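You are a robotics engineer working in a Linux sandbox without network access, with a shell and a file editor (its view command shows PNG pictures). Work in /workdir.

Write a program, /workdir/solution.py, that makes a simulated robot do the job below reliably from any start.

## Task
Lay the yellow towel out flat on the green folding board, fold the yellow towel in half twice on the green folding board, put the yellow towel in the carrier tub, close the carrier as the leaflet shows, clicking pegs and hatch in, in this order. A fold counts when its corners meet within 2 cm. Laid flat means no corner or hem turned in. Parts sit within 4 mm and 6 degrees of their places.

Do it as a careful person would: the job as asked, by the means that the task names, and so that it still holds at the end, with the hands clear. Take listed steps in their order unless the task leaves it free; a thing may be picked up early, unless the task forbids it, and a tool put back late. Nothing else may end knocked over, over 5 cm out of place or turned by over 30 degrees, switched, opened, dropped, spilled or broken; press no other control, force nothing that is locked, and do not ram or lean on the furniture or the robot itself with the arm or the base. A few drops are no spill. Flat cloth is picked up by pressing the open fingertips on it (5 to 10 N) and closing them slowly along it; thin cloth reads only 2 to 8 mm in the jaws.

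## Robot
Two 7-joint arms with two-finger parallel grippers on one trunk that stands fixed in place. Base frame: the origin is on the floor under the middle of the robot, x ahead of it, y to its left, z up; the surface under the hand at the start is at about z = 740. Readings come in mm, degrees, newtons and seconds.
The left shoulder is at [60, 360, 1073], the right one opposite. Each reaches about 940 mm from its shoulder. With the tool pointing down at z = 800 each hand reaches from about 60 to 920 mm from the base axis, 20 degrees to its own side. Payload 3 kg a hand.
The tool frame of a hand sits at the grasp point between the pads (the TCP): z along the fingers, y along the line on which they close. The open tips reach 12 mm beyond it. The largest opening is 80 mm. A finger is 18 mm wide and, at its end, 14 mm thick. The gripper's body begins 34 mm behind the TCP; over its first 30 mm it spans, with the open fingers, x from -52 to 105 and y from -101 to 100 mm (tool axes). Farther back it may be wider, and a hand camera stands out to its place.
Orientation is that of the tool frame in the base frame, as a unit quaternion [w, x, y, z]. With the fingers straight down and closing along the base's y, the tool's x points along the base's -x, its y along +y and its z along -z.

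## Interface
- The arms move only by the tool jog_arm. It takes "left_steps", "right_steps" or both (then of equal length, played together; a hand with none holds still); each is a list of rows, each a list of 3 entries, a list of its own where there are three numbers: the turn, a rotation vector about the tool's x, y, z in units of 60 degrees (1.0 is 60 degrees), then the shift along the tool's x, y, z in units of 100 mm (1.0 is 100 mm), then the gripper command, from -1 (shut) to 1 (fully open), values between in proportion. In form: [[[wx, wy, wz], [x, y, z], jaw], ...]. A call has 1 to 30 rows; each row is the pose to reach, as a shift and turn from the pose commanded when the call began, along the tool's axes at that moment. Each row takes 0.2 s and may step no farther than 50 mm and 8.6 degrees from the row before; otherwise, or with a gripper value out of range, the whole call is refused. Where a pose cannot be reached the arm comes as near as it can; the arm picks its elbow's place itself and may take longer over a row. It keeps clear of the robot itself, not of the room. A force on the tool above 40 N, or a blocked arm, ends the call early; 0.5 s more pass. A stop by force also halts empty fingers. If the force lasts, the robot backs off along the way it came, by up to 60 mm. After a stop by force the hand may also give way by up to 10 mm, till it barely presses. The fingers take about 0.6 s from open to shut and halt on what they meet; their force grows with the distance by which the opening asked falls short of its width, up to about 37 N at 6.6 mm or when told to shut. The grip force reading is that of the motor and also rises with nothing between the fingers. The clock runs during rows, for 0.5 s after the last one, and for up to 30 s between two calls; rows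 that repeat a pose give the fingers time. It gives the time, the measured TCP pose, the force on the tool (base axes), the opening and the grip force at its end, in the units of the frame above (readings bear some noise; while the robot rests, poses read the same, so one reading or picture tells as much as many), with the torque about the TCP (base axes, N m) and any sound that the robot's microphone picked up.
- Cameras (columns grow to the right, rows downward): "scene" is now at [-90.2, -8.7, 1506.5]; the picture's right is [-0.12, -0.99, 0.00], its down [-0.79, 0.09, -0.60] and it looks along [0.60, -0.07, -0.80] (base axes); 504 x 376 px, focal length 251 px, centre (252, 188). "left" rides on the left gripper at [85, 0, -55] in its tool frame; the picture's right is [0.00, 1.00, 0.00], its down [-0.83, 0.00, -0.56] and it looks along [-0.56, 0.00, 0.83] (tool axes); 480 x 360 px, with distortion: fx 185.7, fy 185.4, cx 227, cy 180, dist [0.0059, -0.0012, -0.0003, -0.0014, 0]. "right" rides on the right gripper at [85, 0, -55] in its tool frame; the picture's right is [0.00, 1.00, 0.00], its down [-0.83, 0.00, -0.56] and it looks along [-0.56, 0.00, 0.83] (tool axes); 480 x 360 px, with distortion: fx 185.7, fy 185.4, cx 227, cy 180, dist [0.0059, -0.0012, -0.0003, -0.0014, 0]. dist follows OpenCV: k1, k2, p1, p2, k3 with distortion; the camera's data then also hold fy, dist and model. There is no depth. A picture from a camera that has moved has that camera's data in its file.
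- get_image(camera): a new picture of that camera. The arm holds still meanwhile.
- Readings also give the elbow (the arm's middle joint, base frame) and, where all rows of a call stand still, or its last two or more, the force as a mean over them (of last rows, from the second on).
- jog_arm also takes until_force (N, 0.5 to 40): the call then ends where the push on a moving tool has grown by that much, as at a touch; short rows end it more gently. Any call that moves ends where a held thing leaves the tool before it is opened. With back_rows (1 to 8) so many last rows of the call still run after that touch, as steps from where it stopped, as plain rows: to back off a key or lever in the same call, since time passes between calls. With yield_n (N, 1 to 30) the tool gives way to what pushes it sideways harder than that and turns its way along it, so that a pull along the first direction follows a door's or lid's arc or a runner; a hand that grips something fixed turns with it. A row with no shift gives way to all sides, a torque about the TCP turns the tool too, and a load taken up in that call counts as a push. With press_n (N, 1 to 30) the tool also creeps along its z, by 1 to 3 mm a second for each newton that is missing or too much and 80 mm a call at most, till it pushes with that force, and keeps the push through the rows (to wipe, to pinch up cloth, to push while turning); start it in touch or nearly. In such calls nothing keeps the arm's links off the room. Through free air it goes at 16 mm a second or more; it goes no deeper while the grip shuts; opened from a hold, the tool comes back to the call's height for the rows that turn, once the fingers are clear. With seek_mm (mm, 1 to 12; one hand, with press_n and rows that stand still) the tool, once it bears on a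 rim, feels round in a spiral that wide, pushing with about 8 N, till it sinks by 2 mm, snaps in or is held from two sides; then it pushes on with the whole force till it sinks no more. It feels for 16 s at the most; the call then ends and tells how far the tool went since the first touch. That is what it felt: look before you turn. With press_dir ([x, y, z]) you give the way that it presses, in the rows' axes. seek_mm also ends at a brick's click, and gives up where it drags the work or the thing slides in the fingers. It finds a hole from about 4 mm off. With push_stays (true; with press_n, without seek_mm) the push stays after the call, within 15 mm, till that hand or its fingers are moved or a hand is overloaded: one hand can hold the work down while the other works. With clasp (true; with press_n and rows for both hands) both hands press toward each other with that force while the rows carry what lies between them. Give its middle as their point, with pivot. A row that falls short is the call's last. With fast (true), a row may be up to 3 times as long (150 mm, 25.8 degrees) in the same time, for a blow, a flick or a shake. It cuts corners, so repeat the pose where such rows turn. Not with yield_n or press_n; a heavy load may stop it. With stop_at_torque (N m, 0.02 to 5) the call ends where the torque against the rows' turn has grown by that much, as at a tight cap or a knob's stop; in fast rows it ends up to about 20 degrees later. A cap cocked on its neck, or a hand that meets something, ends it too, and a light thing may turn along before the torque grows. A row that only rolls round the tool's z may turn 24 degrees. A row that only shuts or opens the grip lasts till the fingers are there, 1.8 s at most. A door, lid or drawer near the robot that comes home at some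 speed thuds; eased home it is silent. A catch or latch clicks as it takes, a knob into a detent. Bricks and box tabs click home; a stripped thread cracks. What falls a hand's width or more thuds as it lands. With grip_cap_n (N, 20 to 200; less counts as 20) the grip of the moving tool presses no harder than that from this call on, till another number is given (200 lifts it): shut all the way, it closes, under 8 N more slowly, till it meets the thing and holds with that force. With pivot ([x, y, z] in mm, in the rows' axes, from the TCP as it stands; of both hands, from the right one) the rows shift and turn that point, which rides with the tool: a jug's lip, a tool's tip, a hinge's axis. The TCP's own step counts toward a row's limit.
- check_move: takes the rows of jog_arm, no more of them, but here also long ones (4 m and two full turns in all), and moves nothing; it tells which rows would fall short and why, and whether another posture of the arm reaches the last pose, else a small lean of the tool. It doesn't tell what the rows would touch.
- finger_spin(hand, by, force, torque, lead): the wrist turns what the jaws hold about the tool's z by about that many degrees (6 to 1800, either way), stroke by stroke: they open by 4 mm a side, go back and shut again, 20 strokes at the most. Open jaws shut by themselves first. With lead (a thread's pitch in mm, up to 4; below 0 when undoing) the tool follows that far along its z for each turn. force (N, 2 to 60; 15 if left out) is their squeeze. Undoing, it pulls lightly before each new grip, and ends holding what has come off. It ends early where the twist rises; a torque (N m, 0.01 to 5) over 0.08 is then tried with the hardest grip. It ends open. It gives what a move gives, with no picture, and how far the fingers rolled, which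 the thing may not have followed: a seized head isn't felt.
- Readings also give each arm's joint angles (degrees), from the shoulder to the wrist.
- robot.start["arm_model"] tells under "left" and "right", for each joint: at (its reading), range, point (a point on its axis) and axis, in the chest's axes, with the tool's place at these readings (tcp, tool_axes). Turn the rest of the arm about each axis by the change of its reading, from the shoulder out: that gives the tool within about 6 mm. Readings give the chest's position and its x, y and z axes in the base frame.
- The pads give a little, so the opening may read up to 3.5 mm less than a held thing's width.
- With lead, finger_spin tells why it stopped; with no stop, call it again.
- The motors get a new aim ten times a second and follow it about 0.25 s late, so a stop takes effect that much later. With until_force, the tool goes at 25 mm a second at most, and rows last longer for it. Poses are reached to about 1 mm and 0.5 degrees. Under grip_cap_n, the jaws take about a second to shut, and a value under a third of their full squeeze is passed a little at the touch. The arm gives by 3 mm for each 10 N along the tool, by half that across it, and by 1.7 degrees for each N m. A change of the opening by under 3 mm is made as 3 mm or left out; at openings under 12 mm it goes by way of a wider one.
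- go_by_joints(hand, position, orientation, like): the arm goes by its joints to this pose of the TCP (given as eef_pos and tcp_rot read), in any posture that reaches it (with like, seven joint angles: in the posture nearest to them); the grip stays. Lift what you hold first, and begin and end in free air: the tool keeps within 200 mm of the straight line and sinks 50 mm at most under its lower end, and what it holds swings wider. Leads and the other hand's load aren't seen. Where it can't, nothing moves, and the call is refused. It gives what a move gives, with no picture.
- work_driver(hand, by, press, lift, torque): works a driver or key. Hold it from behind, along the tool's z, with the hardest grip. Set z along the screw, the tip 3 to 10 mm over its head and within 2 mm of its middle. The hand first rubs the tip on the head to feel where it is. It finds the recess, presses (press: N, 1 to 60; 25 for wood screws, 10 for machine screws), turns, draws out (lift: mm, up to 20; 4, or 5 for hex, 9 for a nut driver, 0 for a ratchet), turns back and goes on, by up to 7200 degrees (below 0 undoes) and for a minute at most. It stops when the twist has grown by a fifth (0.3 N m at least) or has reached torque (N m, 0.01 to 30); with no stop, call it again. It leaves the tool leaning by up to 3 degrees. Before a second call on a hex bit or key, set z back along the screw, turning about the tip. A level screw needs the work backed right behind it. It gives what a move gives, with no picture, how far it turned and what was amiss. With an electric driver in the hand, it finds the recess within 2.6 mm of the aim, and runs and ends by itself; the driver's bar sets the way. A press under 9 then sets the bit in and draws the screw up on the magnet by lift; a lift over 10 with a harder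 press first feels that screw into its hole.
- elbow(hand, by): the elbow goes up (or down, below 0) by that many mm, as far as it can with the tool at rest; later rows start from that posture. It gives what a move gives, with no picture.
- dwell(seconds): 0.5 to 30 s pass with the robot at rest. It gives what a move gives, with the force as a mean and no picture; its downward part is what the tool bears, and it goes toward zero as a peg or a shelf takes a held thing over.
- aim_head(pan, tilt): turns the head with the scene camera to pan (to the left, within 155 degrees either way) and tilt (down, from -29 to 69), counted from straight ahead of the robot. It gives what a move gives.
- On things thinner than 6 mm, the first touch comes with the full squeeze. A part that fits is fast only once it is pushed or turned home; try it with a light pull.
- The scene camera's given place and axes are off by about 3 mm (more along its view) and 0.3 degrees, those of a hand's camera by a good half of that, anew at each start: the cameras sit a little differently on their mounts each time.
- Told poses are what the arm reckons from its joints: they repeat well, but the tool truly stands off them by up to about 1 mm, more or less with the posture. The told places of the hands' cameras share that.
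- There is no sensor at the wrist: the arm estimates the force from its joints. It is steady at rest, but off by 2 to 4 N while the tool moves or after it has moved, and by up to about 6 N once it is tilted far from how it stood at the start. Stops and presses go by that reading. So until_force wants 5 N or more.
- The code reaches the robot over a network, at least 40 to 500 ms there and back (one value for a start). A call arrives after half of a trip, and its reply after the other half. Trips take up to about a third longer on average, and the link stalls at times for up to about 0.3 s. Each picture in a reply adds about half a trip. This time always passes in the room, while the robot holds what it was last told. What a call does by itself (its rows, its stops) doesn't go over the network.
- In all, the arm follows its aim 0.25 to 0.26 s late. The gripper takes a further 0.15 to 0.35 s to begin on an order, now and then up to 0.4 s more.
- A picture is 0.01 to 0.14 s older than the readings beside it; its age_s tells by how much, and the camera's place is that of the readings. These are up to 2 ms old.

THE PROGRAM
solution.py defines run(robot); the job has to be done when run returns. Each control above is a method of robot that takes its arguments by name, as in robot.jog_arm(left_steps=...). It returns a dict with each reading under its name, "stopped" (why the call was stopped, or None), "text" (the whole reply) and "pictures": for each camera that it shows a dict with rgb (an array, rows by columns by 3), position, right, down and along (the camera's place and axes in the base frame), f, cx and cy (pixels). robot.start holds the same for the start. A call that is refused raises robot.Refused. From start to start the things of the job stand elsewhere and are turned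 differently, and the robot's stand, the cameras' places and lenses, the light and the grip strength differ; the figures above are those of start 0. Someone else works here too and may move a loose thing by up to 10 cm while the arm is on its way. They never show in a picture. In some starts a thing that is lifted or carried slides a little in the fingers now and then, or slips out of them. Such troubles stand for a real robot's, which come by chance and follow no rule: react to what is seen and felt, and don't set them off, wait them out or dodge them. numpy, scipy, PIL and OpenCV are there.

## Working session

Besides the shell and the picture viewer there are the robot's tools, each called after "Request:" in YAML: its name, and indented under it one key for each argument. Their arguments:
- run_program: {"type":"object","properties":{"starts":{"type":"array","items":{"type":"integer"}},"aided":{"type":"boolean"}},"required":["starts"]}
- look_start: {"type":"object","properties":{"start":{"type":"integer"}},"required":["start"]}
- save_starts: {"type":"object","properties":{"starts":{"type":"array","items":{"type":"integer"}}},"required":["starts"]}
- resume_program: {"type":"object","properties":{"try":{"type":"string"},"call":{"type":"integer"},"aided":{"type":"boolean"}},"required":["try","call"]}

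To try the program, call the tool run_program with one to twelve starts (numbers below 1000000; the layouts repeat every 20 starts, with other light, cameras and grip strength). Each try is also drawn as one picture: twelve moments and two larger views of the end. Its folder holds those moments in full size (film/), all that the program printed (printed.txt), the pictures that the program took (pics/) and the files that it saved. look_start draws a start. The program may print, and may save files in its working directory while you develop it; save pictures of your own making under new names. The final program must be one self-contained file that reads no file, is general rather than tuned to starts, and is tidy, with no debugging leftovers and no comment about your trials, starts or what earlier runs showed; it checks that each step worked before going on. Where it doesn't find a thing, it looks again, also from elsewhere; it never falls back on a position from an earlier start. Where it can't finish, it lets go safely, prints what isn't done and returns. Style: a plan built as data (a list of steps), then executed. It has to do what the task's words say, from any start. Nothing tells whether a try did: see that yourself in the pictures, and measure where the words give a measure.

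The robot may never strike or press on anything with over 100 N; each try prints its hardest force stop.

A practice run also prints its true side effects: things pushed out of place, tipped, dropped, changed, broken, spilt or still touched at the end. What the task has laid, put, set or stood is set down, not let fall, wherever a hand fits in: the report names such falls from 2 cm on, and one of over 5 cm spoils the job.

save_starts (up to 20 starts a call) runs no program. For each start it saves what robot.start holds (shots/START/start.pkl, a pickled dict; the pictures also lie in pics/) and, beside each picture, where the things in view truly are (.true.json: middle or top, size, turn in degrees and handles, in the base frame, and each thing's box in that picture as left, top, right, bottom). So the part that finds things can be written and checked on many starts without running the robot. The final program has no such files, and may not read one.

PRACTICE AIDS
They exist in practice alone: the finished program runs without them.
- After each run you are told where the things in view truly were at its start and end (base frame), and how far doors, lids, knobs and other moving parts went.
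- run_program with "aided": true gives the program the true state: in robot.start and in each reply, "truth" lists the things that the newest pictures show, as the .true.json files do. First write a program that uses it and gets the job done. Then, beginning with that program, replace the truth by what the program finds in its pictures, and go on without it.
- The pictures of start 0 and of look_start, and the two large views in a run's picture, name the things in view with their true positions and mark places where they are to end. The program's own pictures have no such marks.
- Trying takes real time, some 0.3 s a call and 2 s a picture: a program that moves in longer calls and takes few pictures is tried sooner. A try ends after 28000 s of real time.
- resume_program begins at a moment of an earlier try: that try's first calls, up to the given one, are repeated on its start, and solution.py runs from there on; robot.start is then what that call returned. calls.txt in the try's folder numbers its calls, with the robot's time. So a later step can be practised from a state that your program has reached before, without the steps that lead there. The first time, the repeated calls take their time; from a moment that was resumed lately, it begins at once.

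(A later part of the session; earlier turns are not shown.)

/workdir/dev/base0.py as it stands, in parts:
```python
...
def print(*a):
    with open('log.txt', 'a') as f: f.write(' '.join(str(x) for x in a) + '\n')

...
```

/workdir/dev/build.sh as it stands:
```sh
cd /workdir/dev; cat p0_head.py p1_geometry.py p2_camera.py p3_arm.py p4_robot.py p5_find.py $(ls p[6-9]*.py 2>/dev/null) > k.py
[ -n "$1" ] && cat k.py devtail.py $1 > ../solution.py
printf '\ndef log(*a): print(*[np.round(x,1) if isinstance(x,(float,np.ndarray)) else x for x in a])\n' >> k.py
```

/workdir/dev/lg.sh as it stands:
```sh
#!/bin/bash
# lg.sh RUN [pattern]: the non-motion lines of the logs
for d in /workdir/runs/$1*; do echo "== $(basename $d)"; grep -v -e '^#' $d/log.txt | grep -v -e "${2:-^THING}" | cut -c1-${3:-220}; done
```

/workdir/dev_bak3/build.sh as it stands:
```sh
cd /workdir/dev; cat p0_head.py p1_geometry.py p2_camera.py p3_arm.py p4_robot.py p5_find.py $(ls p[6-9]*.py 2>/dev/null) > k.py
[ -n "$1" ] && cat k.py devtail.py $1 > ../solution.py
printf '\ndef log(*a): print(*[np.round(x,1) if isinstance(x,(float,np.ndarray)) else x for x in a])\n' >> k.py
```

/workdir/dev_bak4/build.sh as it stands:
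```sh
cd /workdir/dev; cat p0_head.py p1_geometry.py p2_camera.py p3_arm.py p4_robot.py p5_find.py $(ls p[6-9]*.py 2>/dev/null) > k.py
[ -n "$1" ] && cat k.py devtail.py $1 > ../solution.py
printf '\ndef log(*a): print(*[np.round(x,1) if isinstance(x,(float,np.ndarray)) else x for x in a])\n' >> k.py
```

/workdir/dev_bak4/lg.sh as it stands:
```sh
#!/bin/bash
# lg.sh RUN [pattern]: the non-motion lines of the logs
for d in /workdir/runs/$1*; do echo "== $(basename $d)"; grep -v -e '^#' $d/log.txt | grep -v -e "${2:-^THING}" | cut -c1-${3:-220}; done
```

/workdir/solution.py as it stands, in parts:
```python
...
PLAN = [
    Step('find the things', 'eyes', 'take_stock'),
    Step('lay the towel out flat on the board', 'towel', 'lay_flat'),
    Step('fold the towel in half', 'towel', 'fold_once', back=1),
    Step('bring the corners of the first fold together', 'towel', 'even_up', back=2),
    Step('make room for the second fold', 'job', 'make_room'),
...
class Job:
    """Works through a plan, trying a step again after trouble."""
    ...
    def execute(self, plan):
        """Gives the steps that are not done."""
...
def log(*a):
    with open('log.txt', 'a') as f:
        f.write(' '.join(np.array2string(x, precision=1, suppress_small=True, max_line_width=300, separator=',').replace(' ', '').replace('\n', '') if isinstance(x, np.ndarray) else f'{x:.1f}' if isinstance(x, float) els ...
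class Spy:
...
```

```bash
cd /workdir/dev; cat p0_head.py p4_robot.py
```

```text
"""Fold the towel twice, lay it in the tub and close the carrier as the leaflet shows.

Lengths are in mm, angles in degrees, forces in newtons; poses are 4 x 4 frames.
"""
import collections
import itertools

import cv2
import numpy as np
from scipy.optimize import least_squares, minimize
from scipy.spatial.transform import Rotation

X, Y, Z = np.eye(3)
LEFT, RIGHT = HANDS = ('left', 'right')
SIDE = {LEFT: 1, RIGHT: -1}
OTHER = {LEFT: RIGHT, RIGHT: LEFT}

# The robot.
TIP = 12.0
OPEN = 80.0
CAMERA_AT = np.array([85.0, 0.0, -55.0])
CAMERA_LEAN = 34.2
PAD_MIDDLE = (0.4, 5.0, 1.9)
ELBOW_RANGE = (32.0, 166.0)
JOINT_ROOM = 22.0
OTHER_SHOULDER_ROOM = 275.0
NEAR_SINGULAR = 0.04
POSTURES = ((0, 15, 0, 120, 0, 50, -45), (45, 25, -55, 120, 25, 50, -45), (-45, 25, 55, 120, -25, 50, -45),
            (-45, 10, 55, 155, 140, -10, -130), (25, 10, -45, 158, -125, -10, 90), (-25, 75, 60, 55, -65, 75, -90),
            (-60, 8, 50, 160, -140, 0, -60), (60, 8, -50, 160, 140, 0, -100), (-94, -14, 85, 159, -142, -25, -50),
            (-85, 19, 99, 160, 134, -27, 50), (-102, 68, 88, 154, -85, 68, -132))
NO_LOAD = np.empty((0, 4))
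CRUISE = 900.0

# The large things: each frame lies in the middle of the underside, with x along the table's depth once in place.
LARGE = ('board', 'tub', 'cover')
BLOCKS = ('peg-block', 'bottle-block')
TABLE = 740.0
BOARD_TOP = TABLE + 16
PLATE = 73.0
SEAT = 53.0
COVER_LEVELS = (TABLE, BOARD_TOP, TABLE + SEAT)
SHEET = (420.0, 300.0)
SHEET_LEAN = 28.0

# The small parts are turned bodies, as (z, radius); each frame lies in the middle of what the jaws take.
PROFILES = {
    'peg': ((-26.5, 2.5), (-24.5, 4), (-8.5, 4), (-8.5, 10), (8.5, 10)),
    'hatch': ((-19.5, 23), (-12.7, 23), (-12.7, 28), (-9.7, 28), (-9.7, 10), (8, 10)),
    'bottle': ((-60, 3), (-43, 3), (-43, 13), (-32, 13), (-32, 17), (32, 17)),
}
RADII = {'peg': 10.0, 'hatch': 10.0, 'bottle': 17.0}

# Boxes that hold each thing, by two corners.
SHAPES = {
    'board': [((-150, -205, 0), (150, 205, 16))],
    'tub': [((-128, -98, 0), (128, 98, 62)), ((-159, -16, 38), (159, 16, 53))],
    'cover': [((-128, -98, 0), (128, 98, PLATE)), ((-132, -102, 0), (132, 102, 13)),
              ((-159, -16, 0), (159, 16, 8.5)), ((-7, -35, PLATE), (7, 35, 110))],
    'leaflet': [((0, -210, -45), (300, 210, 1)), ((140, -210, -90), (300, 210, 0))],
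    'peg-block': [((-50, -28, 0), (50, 28, 22))],
    'bottle-block': [((-70, -32, 0), (70, 32, 22)), ((-52, -18, 0), (52, 18, 34))],
    'peg': [((-10, -10, -8.5), (10, 10, 8.5)), ((-4, -4, -26.5), (4, 4, 0))],
    'hatch': [((-26, -26, -19.5), (26, 26, -8)), ((-10, -10, -8), (10, 10, 8))],
    'bottle': [((-17, -17, -43), (17, 17, 32)), ((-4, -4, -60), (4, 4, 0))],
}

# Colours as log(red / green), log(blue / green) under white light.
COLOURS = {'red': (1.0, -0.7), 'blue': (-0.62, 0.33), 'lime': (-0.66, -0.72), 'green': (-0.39, -0.13),
           'wood': (0.2, -0.42), 'yellow': (0.28, -1.2), 'pale': (-0.115, 0.07)}


class Trouble(Exception):
    """A try at a step did not work."""


# ---------------------------------------------------------------- moving

class Hands:
    """The two arms, moved in absolute poses and kept clear of the known things."""

    def __init__(self, robot):
        self.robot = robot
        self.reading = robot.start
        chest = frame(self.reading['chest position'], np.array(self.reading['chest axes'], float).T)
        self.arms = {hand: Arm(self.reading['arm_model'][hand], chest) for hand in HANDS}
        self.grip = dict.fromkeys(HANDS, OPEN)
        self.load = dict.fromkeys(HANDS, NO_LOAD)
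        self.things = {}
        self.heard = ''
        self.chance = np.random.default_rng(0)

    def pose(self, hand):
        w, x, y, z = self.reading[hand + '_tcp_rot']
        return frame(self.reading[hand + '_eef_pos'], Rotation.from_quat([x, y, z, w]).as_matrix())

    def angles(self, hand):
        return np.array(self.reading[hand + '_joint angles'], float)

    def opening(self, hand):
        return self.reading[hand + '_opening']

    def force(self, hand):
        return np.array(self.reading[hand + '_contact_force'], float)

    def forget(self, sound):
        self.heard = self.heard.replace(sound, '')

    def free(self):
        return [hand for hand in HANDS if not len(self.load[hand])]

    def obstacles(self, without=(), widen=0.0):
        """The table, then the things; those may be widened to the sides."""
        boxes = [box(frame([0, 0, TABLE]), (230, -1500, -100), (1500, 1500, 0))]
        for name, pose in self.things.items():
            if name not in without:
                more = widen * (np.abs(pose[2, :3]) < 0.7)
                boxes += [box(pose, low - more, high + more) for low, high in SHAPES[kind_of(name)]]
        return boxes

    def room(self, hand, angles, opening, without=(), load=None, margin=0.0):
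        """Least distance of arm, hand and load from the obstacles, for each posture."""
        poses, links = self.arms[hand].links(angles)
        balls = np.vstack([hand_balls(opening, margin), self.load[hand] if load is None else load])
        return clearance(np.concatenate([posed(balls, poses), links], 1), self.obstacles(without))

    def rate(self, hand, courses, opening, without=()):
        """How awkward and how tight each course of poses is for the empty hand, and the posture to begin it in."""
        courses = np.asarray(courses)
        first, costs = self.arms[hand].postures(courses[:, 0])
        usable = np.flatnonzero(np.isfinite(costs))
        angles, room = first[usable], np.inf
        for poses in courses[usable % len(courses)].transpose(1, 0, 2, 3):
            angles, strain = self.arms[hand].refine(poses, angles)
            costs[usable] = np.maximum(costs[usable], strain)
            room = np.minimum(room, self.room(hand, angles, opening, without, NO_LOAD, 16))
        costs[usable] += np.where(room < -14.5, np.inf, np.clip(-room, 0, None) ** 2 / 100)
        return easiest(first, costs)[::-1]

    def choose(self, hands, courses, opening, prices=0.0):
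        """The best of some courses: the hand, the course's number and the posture to begin it in."""
        rated = {hand: self.rate(hand, courses, opening) for hand in hands}
        cost, hand, number = min((cost, hand, number) for hand in hands
                                 for number, cost in enumerate(rated[hand][0] + prices))
        if cost > 1.5: log('CHOOSE', hand, number, cost)
        if not np.isfinite(cost):
            raise Trouble(f'there is no room to work at {courses[0][0][:3, 3].round()}')
        return hand, number, rated[hand][1][number]

    def follow(self, paths, **options):
        """Play rows of (pose, opening) for one or both hands; tells why it stopped, if it did."""
        count = len(next(iter(paths.values())))
        origins = {hand: self.pose(hand) for hand in paths}
        for first in range(0, count, 30):
            steps = {}
            for hand, path in paths.items():
                rows = path[first:first + 30]
                local = np.linalg.inv(origins[hand]) @ np.array([pose for pose, _ in rows])
                turns = np.degrees(Rotation.from_matrix(local[:, :3, :3]).as_rotvec()) / 60
                steps[hand + '_steps'] = [[spin.tolist(), (pose[:3, 3] / 100).tolist(), 2 * float(opening) / OPEN - 1]
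                                          for spin, pose, (_, opening) in zip(turns, local, rows)]
                origins[hand], self.grip[hand] = rows[-1]
            self.reading = self.robot.jog_arm(**steps, **options)
            self.heard += str(self.reading.get('heard') or '')
            if self.reading['stopped']:
                return self.reading['stopped']
        return None

    def through(self, ways, step=40.0, opening=None, hold=0, **options):
        """Go along straight lines through lists of poses, the hands keeping pace."""
        here = {hand: self.pose(hand) for hand in ways}
        paths = {hand: [] for hand in ways}
        for goals in zip(*ways.values()):
            legs = list(zip(ways, goals))
            count = int(max(max(np.linalg.norm(goal[:3, 3] - here[hand][:3, 3]) / step,
                                angle_between(here[hand], goal) / 8) for hand, goal in legs)) + 1
            for hand, goal in legs:
                grip = self.grip[hand] if opening is None else opening
                paths[hand] += [(blend(here[hand], goal, (row + 1) / count), grip) for row in range(count)]
                here[hand] = goal
        return self.follow({hand: path + path[-1:] * hold for hand, path in paths.items()}, **options)

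    def move(self, hand, *poses, within=6.0, **options):
        """Go through the poses; being stopped on the way or falling short is trouble."""
        stopped = self.through({hand: poses}, **options)
        if stopped or np.linalg.norm((self.pose(hand) - poses[-1])[:3, 3]) > within:
            raise Trouble(f"the {hand} hand was {stopped or 'at the end of its reach'}")

    def jaws(self, hands, *openings, **options):
        return self.follow({hand: [(self.pose(hand), opening) for opening in openings] for hand in hands}, **options)

    def swing(self, hand, pose, angles, halvings=3):
        """Go by the joints to a pose in a given posture; in two halves where the way bends much or is refused."""
        postures = np.linspace(self.angles(hand), angles, 9)
        path = self.arms[hand].forward(postures)[0]
        bow = path[:, :3, 3] - np.linspace(path[0], path[-1], 9)[:, :3, 3]
        if not halvings or np.linalg.norm(bow, axis=1).max() < 190 and path[:, 2, 3].min() > path[::8, 2, 3].min() - 40:
            x, y, z, w = Rotation.from_matrix(pose[:3, :3]).as_quat()
            try:
                self.reading = self.robot.go_by_joints(hand=hand, position=pose[:3, 3].tolist(),
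                                                       orientation=[w, x, y, z], like=angles.tolist())
                if self.reading['stopped']:
                    raise Trouble(f"the {hand} hand was {self.reading['stopped']}")
                return
            except self.robot.Refused:
                if not halvings:
                    raise
        self.swing(hand, path[4], postures[4], halvings - 1)
        self.swing(hand, pose, angles, halvings - 1)

    def rises(self, hand, pose, posture):
        """The free poses above one, each with its price and its posture; a cramped wrist may tilt as it rises."""
        arm, found = self.arms[hand], []
        hinge = np.cross(pose[:3, 3] - arm.points[0], Z)
        least = min(self.room(hand, posture[None], self.grip[hand])[0], 5) - 2
        for tilt in (0, 0.2):
            above, angles, worst = pose, posture[None], 0.0
            for lift in np.arange(0, max(1100 - pose[2, 3], 1), 17.0):
                if lift:
                    above = frame(pose[:3, 3] + lift * Z, turn(hinge, tilt * lift) @ pose[:3, :3])
                    angles, (strain,) = arm.refine(above[None], angles, 6)
                    worst = max(worst, min(strain, 20))
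                    if worst > 6 and lift > 35 or self.room(hand, angles, self.grip[hand])[0] < least:
                        break
                if lift or not tilt:
                    found.append((lift + 4 * max(CRUISE - above[2, 3], 0) + 20 * worst + 300 * tilt, above, angles[0]))
            if lift > 120:
                break
        return found

    def route(self, hand, goal, angles, scatter):
        """A clear swing to above a goal, roomy and short if may be: where to leave, a posture on the way, where to arrive.

        The posture on the way is picked from some that scatter by so many degrees about the direct swing.
        """
        arm, count = self.arms[hand], np.arange(25)
        pairs = sorted(itertools.product(self.rises(hand, self.pose(hand), self.angles(hand))[::2],
                                         self.rises(hand, goal, angles)), key=lambda pair: pair[0][0] + pair[1][0])
        for (gain, slack), (leave, arrive) in itertools.product(((6, 2), (0, 6)), pairs[:5] if scatter else pairs):
            first, last = leave[2], arrive[2]
            vias = (first + last)[None] / 2
            if scatter:
                vias = first + self.chance.uniform(0.2, 1, (400, 1)) * (last - first) + self.chance.normal(0, scatter, (400, 7))
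                places = arm.forward(vias)[0][:, :3, 3]
                detours = sum(np.linalg.norm(places - end[1][:3, 3], axis=1) for end in (leave, arrive))
                usable = (places[:, 0] > 300) & (np.abs(places[:, 2] - 1100) < 190) & (arm.strain(vias)[0] < 2.5)
                vias = vias[[number for number in detours.argsort() if usable[number]]]
            paths = np.concatenate([np.linspace(first, vias, 13, axis=1), np.linspace(vias, last, 13, axis=1)[:, 1:]], 1)
            room = self.room(hand, paths.reshape(-1, 7), self.grip[hand]).reshape(-1, len(count))
            need = np.minimum(room[:, :1] + gain * count, room[:, -1:] + gain * count[::-1]) - slack
            fine = (room >= np.clip(need, 4, 30)).all(1)
            if fine.any():
                return leave[1], vias[fine][0], arrive[1], last
        return None

    def cross(self, hand, goal, angles, scatter):
        """Go up, across by the joints, and down to a pose; tells whether there was a way."""
        route = self.route(hand, goal, angles, scatter)
        if not route:
            return False
        leave, via, arrive, last = route
        if leave[2, 3] > self.pose(hand)[2, 3] + 3:
            self.move(hand, leave, within=40)
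        try:
            if scatter:
                log('   via', via.round())
                self.swing(hand, self.arms[hand].forward(via[None])[0][0], via)
            self.swing(hand, arrive, last)
        except self.robot.Refused:
            log('   refused', arrive[:3, 3], last.round())
            return False
        if arrive[2, 3] > goal[2, 3] + 1:
            self.move(hand, goal, step=30)
        return True

    def lift_off(self):
        """Raise the hands that are down among the things."""
        for hand in HANDS:
            if self.pose(hand)[2, 3] < CRUISE:
                self.through({hand: [shifted(self.pose(hand), 30 * Z)]}, step=10)

    def rest_pose(self, hand):
        return frame([160, 960 * SIDE[hand], 1080], tool(80 * SIDE[hand]))

    def park(self, hand):
        if np.linalg.norm(self.pose(hand)[:3, 3] - self.rest_pose(hand)[:3, 3]) > 20:
            self.travel(hand, self.rest_pose(hand), alone=False)

    def travel(self, hand, goal, angles=None, opening=None, alone=True):
        """Go through free air to a pose, if need be by way of a place above the table."""
        if alone:
            self.park(OTHER[hand])
        if opening is not None and abs(opening - self.grip[hand]) > 1:
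            self.jaws([hand], opening)
        if angles is None:
            angles = self.arms[hand].solve([goal])[0][0]
        if not any(self.cross(hand, goal, angles, scatter) for scatter in (0, 15, 25, 0, 25, 35, 35)):
            raise Trouble(f'the {hand} hand finds no way to {goal[:3, 3].round()}')

    def viewpoint(self, target, distance, hands=HANDS, slant=0.0, without=(), yaws=range(-180, 180, 30)):
        """The hand, pose and posture that best show the target from that far, near that slant."""
        choices = lattice(yaws, (0, 17, CAMERA_LEAN, 50))
        poses, eyes = [], []
        for facing, lean in choices:
            rotation = tool(facing, lean - CAMERA_LEAN)
            eyes.append(target - distance * tool(facing, lean)[:, 2])
            poses.append(frame(eyes[-1] - rotation @ CAMERA_AT, rotation))
        sight = target + np.linspace(0.25, 1, 12)[None, :, None] * (np.array(eyes) - target)[:, None]
        hidden = clearance(np.dstack([sight, np.full(sight.shape[:2], 15.0)]), self.obstacles(without)[1:]) < 0
        price = np.abs(choices[:, 0]) / 150 + np.abs(choices[:, 1] - slant) / 30 + 5 * hidden
        best = []
        for hand in hands:
            angles, strain = self.arms[hand].solve(poses)
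            cost = price + strain + np.where(self.room(hand, angles, OPEN) < 20, np.inf, 0)
            cost += span(self.pose(hand)[:3, 3], target) / 1500
            best.append((cost.min(), hand, poses[cost.argmin()], angles[cost.argmin()]))
        cost, hand, pose, angles = min(best, key=lambda choice: choice[0])
        if not np.isfinite(cost):
            raise Trouble(f'no hand can look at {np.round(target)}')
        return hand, pose, angles
```

```bash
cd /workdir/dev; cp -r /workdir/dev /workdir/dev_bak5 2>/dev/null; cat > d6.py <<'E'
def run(robot):
    import os; global VARIANT
    n = int(os.getcwd().split('start')[-1].split('/')[0])
    VARIANT = ((0.25, 62, 70, 24, 0.25), (0.25, 62, 70, 24, 0), (0.3, 62, 65, 24, 0.25), (0.3, 62, 65, 24, 0))[n % 4]; log('VARIANT', VARIANT)
    robot = Spy(robot); job = Job(robot)
    left = job.execute(PLAN)
    if left and len(left) > 6:
        log('NOT DONE', left[0].words); left = job.execute(PLAN[-6:])
    log('END', robot.n, robot.last['time'], [s.words for s in left])
    print(len(left), 'steps left')
E
sh build.sh d6.py; python3 -c "import ast;ast.parse(open('/workdir/solution.py').read())"; ls /workdir; sh lg.sh 044 'xxxx' 200 | tail -30
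```

```text
dev
dev_bak1
dev_bak2
dev_bak3
dev_bak4
dev_bak5
pics
runs
shots
solution.py
start0
v
== 044_start71
SHAPE [[455,315],[467,194],[615,264],[573,383]] len [122,164,126,136] blunt [2.5,2.1,2.4,1.2] hid 0.0 area 21.5
   TRUE4 BL [566,377,747] TL [11,10,5] TR [14,-4,12] BR [11,-5,17] GAP 15.0
INTUB [91.1,105.4]
SHAPE [[452,316],[457,218],[616,271],[574,383]] len [98,168,120,139] blunt [2.2,1.9,2.1,1.1] hid 0.0 area 19.3
   TRUE4 BL [566,377,747] TL [10,10,4] TR [14,-4,12] BR [8,0,17] GAP 14.6
INTUB [95.6,95.9]
SHAPE [[452,315],[458,216],[616,272],[573,384]] len [100,168,120,139] blunt [2.3,2.,2.1,1.1] hid 0.0 area 19.5
   TRUE4 BL [566,377,747] TL [11,11,4] TR [14,-4,12] BR [7,3,16] GAP 15.6
INTUB [95.3,95.7]
SHAPE [[451,316],[457,216],[617,274],[574,385]] len [100,170,119,141] blunt [2.3,1.9,2.1,1.] hid 0.0 area 19.6
   TRUE4 BL [566,377,747] TL [11,11,4] TR [14,-3,12] BR [5,4,16] GAP 15.6
INTUB [95.3,95.2]
```

Request:
run_program:
  starts: [82,105,88,92,94,97,98,101,103,104,106,110]
  aided: true

```text
start 82: the program ran to its end; ended at 975 s after 425 calls; force stops 0; side effects: none; picture: runs/045_start82/film.png
truly, at the start (base frame, mm): yellow towel middle [579.0, 70.0, 764.0], its own corners [[714.0, -65.0, 759.0], [702.0, 240.0, 759.0], [539.0, 103.0, 764.0], [456.0, -63.0, 759.0]], 78% lying open; green folding board top [588.0, 98.0, 756.0], turned 90.0 degrees; carrier tub top [598.0, 428.0, 744.0], turned -90.0 degrees; carrier cover middle [598.0, -237.0, 795.0], turned -90.0 degrees; drinking bottle middle [780.0, 149.0, 757.0], turned 172.0 degrees; cover peg middle [837.0, 356.0, 750.0], turned -93.0 degrees; cover peg middle [814.0, 235.0, 750.0], turned -111.0 degrees; feeding hatch middle [791.0, -150.0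, 776.0], turned 93.0 degrees; carrier tub middle [598.0, 428.0, 771.0], turned -90.0 degrees; green folding board middle [588.0, 98.0, 748.0], turned -90.0 degrees; bottle block middle [790.0, -117.0, 757.0], turned -87.0 degrees; peg block middle [785.0, 313.0, 751.0], turned -90.0 degrees
truly, at the end (base frame, mm): yellow towel middle [597.0, 424.0, 759.0], its own corners [[664.0, 490.0, 765.0], [661.0, 502.0, 747.0], [669.0, 508.0, 752.0], [669.0, 495.0, 760.0]], 25% lying open; green folding board top [588.0, 98.0, 756.0], turned 90.0 degrees; carrier cover middle [600.0, 427.0, 848.0], turned -90.0 degrees; drinking bottle middle [685.0, 427.0, 882.0], turned -180.0 degrees; cover peg middle [453.0, 427.0, 802.0], turned 167.0 degrees; feeding hatch middle [520.0, 427.0, 873.0], turned 155.0 degrees
0 steps left

start 105: the program ran to its end; ended at 871 s after 414 calls; force stops 0; side effects: none; picture: runs/045_start105/film.png
truly, at the start (base frame, mm): yellow towel middle [594.0, 105.0, 764.0], its own corners [[730.0, -28.0, 759.0], [715.0, 276.0, 759.0], [554.0, 137.0, 764.0], [472.0, -29.0, 759.0]], 77% lying open; green folding board top [588.0, 98.0, 756.0], turned 90.0 degrees; carrier tub top [598.0, 428.0, 744.0], turned -90.0 degrees; carrier cover middle [614.0, -295.0, 795.0], turned 4.0 degrees; drinking bottle middle [777.0, 82.0, 757.0], turned -166.0 degrees; cover peg middle [819.0, 424.0, 750.0], turned -57.0 degrees; cover peg middle [803.0, -2.0, 750.0], turned -20.0 degrees; feeding hatch middle [790.0, -156.0, 776.0], turned 92.0 degrees; carrier tub middle [598.0, 428.0, 771.0], turned -90.0 degrees; peg block middle [785.0, 313.0, 751.0], turned -90.0 degrees; green folding board middle [588.0,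 98.0, 748.0], turned -90.0 degrees; bottle block middle [789.0, -123.0, 757.0], turned -88.0 degrees
truly, at the end (base frame, mm): yellow towel middle [598.0, 413.0, 765.0], its own corners [[655.0, 492.0, 771.0], [658.0, 490.0, 747.0], [659.0, 500.0, 748.0], [667.0, 492.0, 759.0]], 22% lying open; green folding board top [588.0, 98.0, 756.0], turned 90.0 degrees; carrier cover middle [597.0, 428.0, 848.0], turned -91.0 degrees; drinking bottle middle [682.0, 427.0, 882.0], turned -151.0 degrees; feeding hatch middle [517.0, 429.0, 873.0], turned 133.0 degrees
0 steps left

start 88: the program ran to its end; ended at 974 s after 438 calls; force stops 2, the hardest at 41 N; side effects: none; picture: runs/045_start88/film.png
truly, at the start (base frame, mm): yellow towel middle [435.0, 110.0, 764.0], its own corners [[575.0, -18.0, 759.0], [550.0, 286.0, 759.0], [394.0, 141.0, 764.0], [317.0, -28.0, 759.0]], 77% lying open; green folding board top [438.0, 98.0, 756.0], turned 90.0 degrees; carrier tub top [448.0, 428.0, 744.0], turned -90.0 degrees; carrier cover middle [437.0, -243.0, 795.0], turned -91.0 degrees; drinking bottle middle [635.0, -87.0, 790.0], turned -90.0 degrees; cover peg middle [702.0, 370.0, 750.0], turned -170.0 degrees; cover peg middle [649.0, 187.0, 750.0], turned -170.0 degrees; feeding hatch middle [635.0, -158.0, 776.0], turned 90.0 degrees; bottle block middle [635.0, -125.0, 757.0], turned -90.0 degrees; carrier tub middle [448.0, 428.0, 771.0], turned -90.0 degrees; leaflet middle [802.0, 29.0, 873.0], turned -95.0 degrees; green folding board middle [438.0, 98.0, 748.0], turned -90.0 degrees; peg block middle [635.0, 313.0, 751.0], turned -90.0 degrees
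truly, at the end (base frame, mm): yellow towel middle [444.0, 390.0, 767.0], its own corners [[513.0, 470.0, 759.0], [388.0, 338.0, 805.0], [521.0, 470.0, 747.0], [526.0, 469.0, 753.0]], 20% lying open; green folding board top [438.0, 98.0, 756.0], turned 90.0 degrees; carrier cover middle [447.0, 427.0, 848.0], turned -90.0 degrees; drinking bottle middle [635.0, -87.0, 790.0], turned -90.0 degrees; cover peg middle [300.0, 426.0, 819.0], turned -10.0 degrees; feeding hatch middle [635.0, -158.0, 776.0], turned 90.0 degrees
Could not click the near peg in: the peg near does not click in.
Could not click the near peg in: the peg near does not click in.
Could not click the near peg in: the peg near does not click in.
Could not click the near peg in: the peg near does not click in.
5 steps left

start 92: the program ran to its end; ended at 913 s after 417 calls; force stops 0; side effects: none; picture: runs/045_start92/film.png
truly, at the start (base frame, mm): yellow towel middle [594.0, 55.0, 764.0], its own corners [[730.0, -78.0, 759.0], [715.0, 227.0, 759.0], [554.0, 87.0, 764.0], [472.0, -79.0, 759.0]], 77% lying open; green folding board top [569.0, 47.0, 756.0], turned 90.0 degrees; carrier tub top [598.0, 378.0, 744.0], turned -90.0 degrees; carrier cover middle [594.0, -311.0, 795.0], turned -88.0 degrees; drinking bottle middle [766.0, 85.0, 757.0], turned -18.0 degrees; cover peg middle [833.0, 81.0, 750.0], turned 85.0 degrees; cover peg middle [849.0, 354.0, 750.0], turned 71.0 degrees; feeding hatch middle [807.0, -169.0, 776.0], turned 90.0 degrees; carrier tub middle [598.0, 378.0, 771.0], turned -90.0 degrees; green folding board middle [569.0, 47.0, 748.0], turned -90.0 degrees; peg block middle [785.0, 263.0, 751.0], turned -90.0 degrees; bottle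 block middle [807.0, -136.0, 757.0], turned -90.0 degrees
truly, at the end (base frame, mm): yellow towel middle [601.0, 362.0, 757.0], its own corners [[654.0, 446.0, 764.0], [662.0, 441.0, 747.0], [662.0, 451.0, 751.0], [667.0, 448.0, 757.0]], 25% lying open; green folding board top [569.0, 47.0, 756.0], turned 90.0 degrees; carrier cover middle [595.0, 371.0, 848.0], turned -88.0 degrees; drinking bottle middle [680.0, 374.0, 882.0], turned 143.0 degrees; feeding hatch middle [515.0, 369.0, 873.0], turned 117.0 degrees
Could not click the hatch in: the hatch does not go in.
Could not stand the bottle in the cover: the left hand was stopped (left hand): the held thing left the tool; the commanded pose is now the measured one.
0 steps left

start 94: the program ran to its end; ended at 727 s after 340 calls; force stops 0; side effects: none; picture: runs/045_start94/film.png
truly, at the start (base frame, mm): yellow towel middle [542.0, 79.0, 764.0], its own corners [[674.0, -58.0, 759.0], [667.0, 247.0, 759.0], [502.0, 112.0, 764.0], [416.0, -52.0, 759.0]], 77% lying open; green folding board top [538.0, 98.0, 756.0], turned 90.0 degrees; carrier tub top [548.0, 428.0, 744.0], turned -90.0 degrees; carrier cover middle [537.0, -267.0, 795.0], turned -94.0 degrees; drinking bottle middle [741.0, 155.0, 757.0], turned -9.0 degrees; cover peg middle [783.0, 55.0, 750.0], turned 1.0 degrees; cover peg middle [735.0, -28.0, 750.0], turned -106.0 degrees; feeding hatch middle [756.0, -188.0, 776.0], turned 86.0 degrees; carrier tub middle [548.0, 428.0, 771.0], turned -90.0 degrees; green folding board middle [538.0, 98.0, 748.0], turned -90.0 degrees; peg block middle [735.0, 313.0, 751.0], turned -90.0 degrees; bottle block middle [759.0, -155.0, 757.0], turned -94.0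 degrees; leaflet middle [921.0, 78.0, 873.0], turned -89.0 degrees
truly, at the end (base frame, mm): yellow towel middle [546.0, 421.0, 759.0], its own corners [[604.0, 501.0, 760.0], [618.0, 486.0, 747.0], [617.0, 498.0, 749.0], [622.0, 497.0, 755.0]], 24% lying open; green folding board top [538.0, 98.0, 756.0], turned 90.0 degrees; carrier cover middle [549.0, 429.0, 848.0], turned -90.0 degrees; drinking bottle middle [634.0, 428.0, 882.0], turned -163.0 degrees; cover peg middle [402.0, 429.0, 802.0], turned 168.0 degrees; feeding hatch middle [469.0, 429.0, 873.0], turned 137.0 degrees
0 steps left

start 97: the program ran to its end; ended at 832 s after 379 calls; force stops 1, the hardest at 40 N; side effects: none; picture: runs/045_start97/film.png
truly, at the start (base frame, mm): yellow towel middle [432.0, -8.0, 764.0], its own corners [[563.0, -146.0, 759.0], [558.0, 159.0, 759.0], [392.0, 25.0, 764.0], [305.0, -138.0, 759.0]], 77% lying open; green folding board top [419.0, 1.0, 756.0], turned 91.0 degrees; carrier tub top [448.0, 328.0, 744.0], turned -90.0 degrees; carrier cover middle [430.0, -334.0, 795.0], turned -91.0 degrees; drinking bottle middle [728.0, -260.0, 757.0], turned 53.0 degrees; cover peg middle [619.0, -55.0, 750.0], turned 20.0 degrees; cover peg middle [628.0, 2.0, 750.0], turned -57.0 degrees; feeding hatch middle [635.0, -250.0, 776.0], turned 90.0 degrees; bottle block middle [635.0, -217.0, 757.0], turned -90.0 degrees; peg block middle [635.0, 213.0, 751.0], turned -90.0 degrees; carrier tub middle [448.0, 328.0, 771.0], turned -90.0 degrees; leaflet middle [818.0, 33.0, 873.0], turned -88.0 degrees
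truly, at the end (base frame, mm): yellow towel middle [452.0, 316.0, 760.0], its own corners [[504.0, 399.0, 768.0], [518.0, 390.0, 747.0], [515.0, 400.0, 748.0], [524.0, 395.0, 757.0]], 24% lying open; green folding board top [419.0, 1.0, 756.0], turned 91.0 degrees; carrier cover middle [451.0, 329.0, 848.0], turned -90.0 degrees; drinking bottle middle [728.0, -260.0, 757.0], turned 53.0 degrees; cover peg middle [301.0, 328.0, 750.0], turned -98.0 degrees; cover peg middle [628.0, 2.0, 750.0], turned -57.0 degrees; feeding hatch middle [635.0, -250.0, 776.0], turned 90.0 degrees
truly, parts that move: door lever turns from 0 (shut) to 40 (open) degrees: -0 at the start, -0 to -0 on the way, -0 at the end
Could not click the near peg in: the peg near does not click in.
Could not click the near peg in: the peg near does not click in.
Could not click the near peg in: the peg near does not click in.
Could not click the near peg in: the left hand was stopped (left hand): the force on the tool passed its limit at 40 N (the readings are from after the stop); the commanded pose is now the measured one.
5 steps left

start 98: the program ran to its end; ended at 783 s after 360 calls; force stops 0; side effects: none; picture: runs/045_start98/film.png
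truly, at the start (base frame, mm): yellow towel middle [490.0, 47.0, 764.0], its own corners [[628.0, -84.0, 759.0], [608.0, 221.0, 759.0], [449.0, 79.0, 764.0], [371.0, -89.0, 759.0]], 77% lying open; green folding board top [478.0, 46.0, 756.0], turned 91.0 degrees; carrier tub top [498.0, 378.0, 744.0], turned -90.0 degrees; carrier cover middle [498.0, -287.0, 795.0], turned -90.0 degrees; drinking bottle middle [687.0, 53.0, 757.0], turned -3.0 degrees; cover peg middle [670.0, 173.0, 750.0], turned -178.0 degrees; cover peg middle [743.0, 284.0, 750.0], turned -67.0 degrees; feeding hatch middle [721.0, -207.0, 776.0], turned 56.0 degrees; bottle block middle [739.0, -180.0, 757.0], turned -124.0 degrees; carrier tub middle [498.0, 378.0, 771.0], turned -90.0 degrees; green folding board middle [478.0, 46.0, 748.0], turned -89.0 degrees; peg block middle [685.0, 263.0, 751.0], turned -90.0 degrees; leaflet middle [874.0, 134.0, 873.0], turned -89.0 degrees
truly, at the end (base frame, mm): yellow towel middle [495.0, 372.0, 760.0], its own corners [[563.0, 442.0, 764.0], [565.0, 439.0, 747.0], [563.0, 450.0, 752.0], [575.0, 440.0, 758.0]], 24% lying open; green folding board top [478.0, 46.0, 756.0], turned 91.0 degrees; carrier cover middle [497.0, 378.0, 848.0], turned -90.0 degrees; drinking bottle middle [582.0, 378.0, 882.0], turned -139.0 degrees; cover peg middle [351.0, 379.0, 802.0], turned 155.0 degrees; feeding hatch middle [417.0, 378.0, 873.0], turned 110.0 degrees
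Could not stand the bottle in the cover: the bottle has moved.
0 steps left

start 101: the program ran to its end; ended at 787 s after 357 calls; force stops 0; side effects: none; picture: runs/045_start101/film.png
truly, at the start (base frame, mm): yellow towel middle [541.0, -67.0, 764.0], its own corners [[672.0, -204.0, 759.0], [666.0, 101.0, 759.0], [501.0, -34.0, 764.0], [415.0, -198.0, 759.0]], 77% lying open; green folding board top [533.0, -49.0, 756.0], turned 90.0 degrees; carrier tub top [548.0, 278.0, 744.0], turned -90.0 degrees; carrier cover middle [489.0, -441.0, 795.0], turned -1.0 degrees; drinking bottle middle [801.0, -411.0, 757.0], turned 103.0 degrees; cover peg middle [838.0, 141.0, 750.0], turned 162.0 degrees; cover peg middle [725.0, -133.0, 750.0], turned 121.0 degrees; feeding hatch middle [745.0, -279.0, 776.0], turned 97.0 degrees; carrier tub middle [548.0, 278.0, 771.0], turned -90.0 degrees; peg block middle [735.0, 163.0, 751.0], turned -90.0 degrees; bottle block middle [741.0, -246.0, 757.0], turned -83.0 degrees; green folding board middle [533.0, -49.0, 748.0], turned -90.0 degrees
truly, at the end (base frame, mm): yellow towel middle [548.0, 262.0, 758.0], its own corners [[595.0, 337.0, 769.0], [614.0, 347.0, 747.0], [619.0, 353.0, 752.0], [605.0, 343.0, 759.0]], 27% lying open; green folding board top [533.0, -49.0, 756.0], turned 90.0 degrees; carrier cover middle [549.0, 279.0, 848.0], turned -90.0 degrees; drinking bottle middle [634.0, 279.0, 882.0], turned -131.0 degrees; cover peg middle [403.0, 278.0, 802.0], turned -168.0 degrees; feeding hatch middle [469.0, 278.0, 873.0], turned 141.0 degrees
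Could not set the cover on the tub: the right hand was stopped in row 7 (right hand): the held thing left the tool; the commanded pose is now the measured one.
0 steps left

start 103: the program ran to its end; ended at 721 s after 331 calls; force stops 0; side effects: none; picture: runs/045_start103/film.png
truly, at the start (base frame, mm): yellow towel middle [494.0, -95.0, 764.0], its own corners [[630.0, -228.0, 758.0], [615.0, 76.0, 759.0], [454.0, -63.0, 764.0], [372.0, -229.0, 759.0]], 77% lying open; green folding board top [470.0, -97.0, 756.0], turned 89.0 degrees; carrier tub top [498.0, 228.0, 744.0], turned -90.0 degrees; carrier cover middle [474.0, -508.0, 795.0], turned -167.0 degrees; drinking bottle middle [687.0, -255.0, 790.0], turned -97.0 degrees; cover peg middle [694.0, 270.0, 750.0], turned 5.0 degrees; cover peg middle [772.0, 200.0, 750.0], turned 0.0 degrees; feeding hatch middle [679.0, -326.0, 776.0], turned 83.0 degrees; peg block middle [685.0, 113.0, 751.0], turned -90.0 degrees; carrier tub middle [498.0, 228.0, 771.0], turned -90.0 degrees; green folding board middle [470.0, -97.0, 748.0], turned -91.0 degrees; bottle block middle [682.0, -293.0, 757.0], turned -97.0 degrees; leaflet middle [847.0, -103.0, 873.0], turned -87.0 degrees
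truly, at the end (base frame, mm): yellow towel middle [495.0, 219.0, 759.0], its own corners [[566.0, 286.0, 764.0], [568.0, 283.0, 747.0], [568.0, 293.0, 751.0], [578.0, 288.0, 757.0]], 24% lying open; green folding board top [470.0, -97.0, 756.0], turned 89.0 degrees; carrier cover middle [497.0, 230.0, 848.0], turned -90.0 degrees; drinking bottle middle [582.0, 231.0, 882.0], turned -63.0 degrees; cover peg middle [352.0, 229.0, 802.0], turned -167.0 degrees; feeding hatch middle [417.0, 230.0, 873.0], turned 105.0 degrees
truly, parts that move: door lever turns from 0 (shut) to 40 (open) degrees: -0 at the start, -0 to -0 on the way, -0 at the end
0 steps left

start 104: the program ran to its end; ended at 812 s after 361 calls; force stops 0; side effects: none; picture: runs/045_start104/film.png
truly, at the start (base frame, mm): yellow towel middle [529.0, -53.0, 764.0], its own corners [[666.0, -186.0, 759.0], [649.0, 119.0, 759.0], [489.0, -21.0, 764.0], [408.0, -188.0, 759.0]], 78% lying open; green folding board top [525.0, -53.0, 756.0], turned 92.0 degrees; carrier tub top [548.0, 278.0, 744.0], turned -90.0 degrees; carrier cover middle [505.0, -450.0, 795.0], turned 102.0 degrees; drinking bottle middle [766.0, -143.0, 757.0], turned 57.0 degrees; cover peg middle [756.0, 49.0, 750.0], turned 151.0 degrees; cover peg middle [740.0, -13.0, 750.0], turned -149.0 degrees; feeding hatch middle [751.0, -320.0, 776.0], turned 94.0 degrees; carrier tub middle [548.0, 278.0, 771.0], turned -90.0 degrees; peg block middle [735.0, 163.0, 751.0], turned -90.0 degrees; bottle block middle [748.0, -287.0, 757.0], turned -86.0 degrees; green folding board middle [525.0, -53.0, 748.0], turned -88.0 degrees
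truly, at the end (base frame, mm): yellow towel middle [550.0, 264.0, 761.0], its own corners [[612.0, 334.0, 771.0], [616.0, 330.0, 747.0], [621.0, 343.0, 749.0], [623.0, 335.0, 761.0]], 23% lying open; green folding board top [525.0, -53.0, 756.0], turned 92.0 degrees; carrier cover middle [549.0, 275.0, 848.0], turned -90.0 degrees; drinking bottle middle [634.0, 274.0, 882.0], turned -43.0 degrees; cover peg middle [402.0, 276.0, 802.0], turned -123.0 degrees; feeding hatch middle [469.0, 275.0, 873.0], turned 148.0 degrees
truly, parts that move: door lever turns from 0 (shut) to 40 (open) degrees: -0 at the start, -0 to -0 on the way, -0 at the end
0 steps left

start 106: the program ran to its end; ended at 817 s after 371 calls; force stops 0; side effects: none; picture: runs/045_start106/film.png
truly, at the start (base frame, mm): yellow towel middle [537.0, -95.0, 764.0], its own corners [[665.0, -235.0, 759.0], [666.0, 70.0, 759.0], [498.0, -61.0, 764.0], [408.0, -223.0, 759.0]], 76% lying open; green folding board top [538.0, -102.0, 756.0], turned 90.0 degrees; carrier tub top [548.0, 228.0, 744.0], turned -90.0 degrees; carrier cover middle [553.0, -538.0, 795.0], turned -176.0 degrees; drinking bottle middle [743.0, 16.0, 757.0], turned 135.0 degrees; cover peg middle [774.0, 192.0, 750.0], turned 43.0 degrees; cover peg middle [741.0, -111.0, 750.0], turned -50.0 degrees; feeding hatch middle [751.0, -357.0, 776.0], turned 93.0 degrees; carrier tub middle [548.0, 228.0, 771.0], turned -90.0 degrees; peg block middle [735.0, 113.0, 751.0], turned -90.0 degrees; green folding board middle [538.0, -102.0, 748.0], turned -90.0 degrees; bottle block middle [750.0, -324.0, 757.0], turned -87.0 degrees
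truly, at the end (base frame, mm): yellow towel middle [544.0, 217.0, 758.0], its own corners [[610.0, 288.0, 767.0], [617.0, 285.0, 747.0], [616.0, 296.0, 751.0], [622.0, 288.0, 758.0]], 25% lying open; green folding board top [538.0, -102.0, 756.0], turned 90.0 degrees; carrier cover middle [549.0, 228.0, 848.0], turned -90.0 degrees; drinking bottle middle [634.0, 229.0, 882.0], turned -9.0 degrees; feeding hatch middle [469.0, 228.0, 873.0], turned 147.0 degrees
truly, parts that move: door lever turns from 0 (shut) to 40 (open) degrees: -0 at the start, -0 to -0 on the way, -0 at the end
0 steps left

start 110: the program ran to its end; ended at 1005 s after 423 calls; force stops 0; side effects: none; picture: runs/045_start110/film.png
truly, at the start (base frame, mm): yellow towel middle [485.0, -55.0, 764.0], its own corners [[613.0, -196.0, 759.0], [615.0, 109.0, 759.0], [446.0, -21.0, 764.0], [355.0, -182.0, 759.0]], 76% lying open; green folding board top [481.0, -53.0, 756.0], turned 91.0 degrees; carrier tub top [498.0, 278.0, 744.0], turned -90.0 degrees; carrier cover middle [503.0, -449.0, 795.0], turned -174.0 degrees; drinking bottle middle [690.0, -158.0, 757.0], turned 116.0 degrees; cover peg middle [694.0, -33.0, 750.0], turned -150.0 degrees; cover peg middle [767.0, 146.0, 750.0], turned 22.0 degrees; feeding hatch middle [700.0, -315.0, 776.0], turned 87.0 degrees; peg block middle [685.0, 163.0, 751.0], turned -90.0 degrees; carrier tub middle [498.0, 278.0, 771.0], turned -90.0 degrees; green folding board middle [481.0, -53.0, 748.0], turned -89.0 degrees; bottle block middle [702.0, -282.0, 757.0], turned -93.0 degrees
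truly, at the end (base frame, mm): yellow towel middle [496.0, 264.0, 760.0], its own corners [[564.0, 333.0, 764.0], [569.0, 332.0, 747.0], [568.0, 340.0, 752.0], [574.0, 335.0, 758.0]], 24% lying open; green folding board top [481.0, -53.0, 756.0], turned 91.0 degrees; carrier cover middle [498.0, 271.0, 848.0], turned -89.0 degrees; drinking bottle middle [584.0, 272.0, 882.0], turned -173.0 degrees; cover peg middle [352.0, 268.0, 802.0], turned 167.0 degrees; feeding hatch middle [418.0, 270.0, 873.0], turned 152.0 degrees
truly, parts that move: door lever turns from 0 (shut) to 40 (open) degrees: -0 at the start, -0 to -0 on the way, -0 at the end
Could not click the near peg in: the peg near does not go in.
Could not click the hatch in: the hatch does not go in.
0 steps left
```

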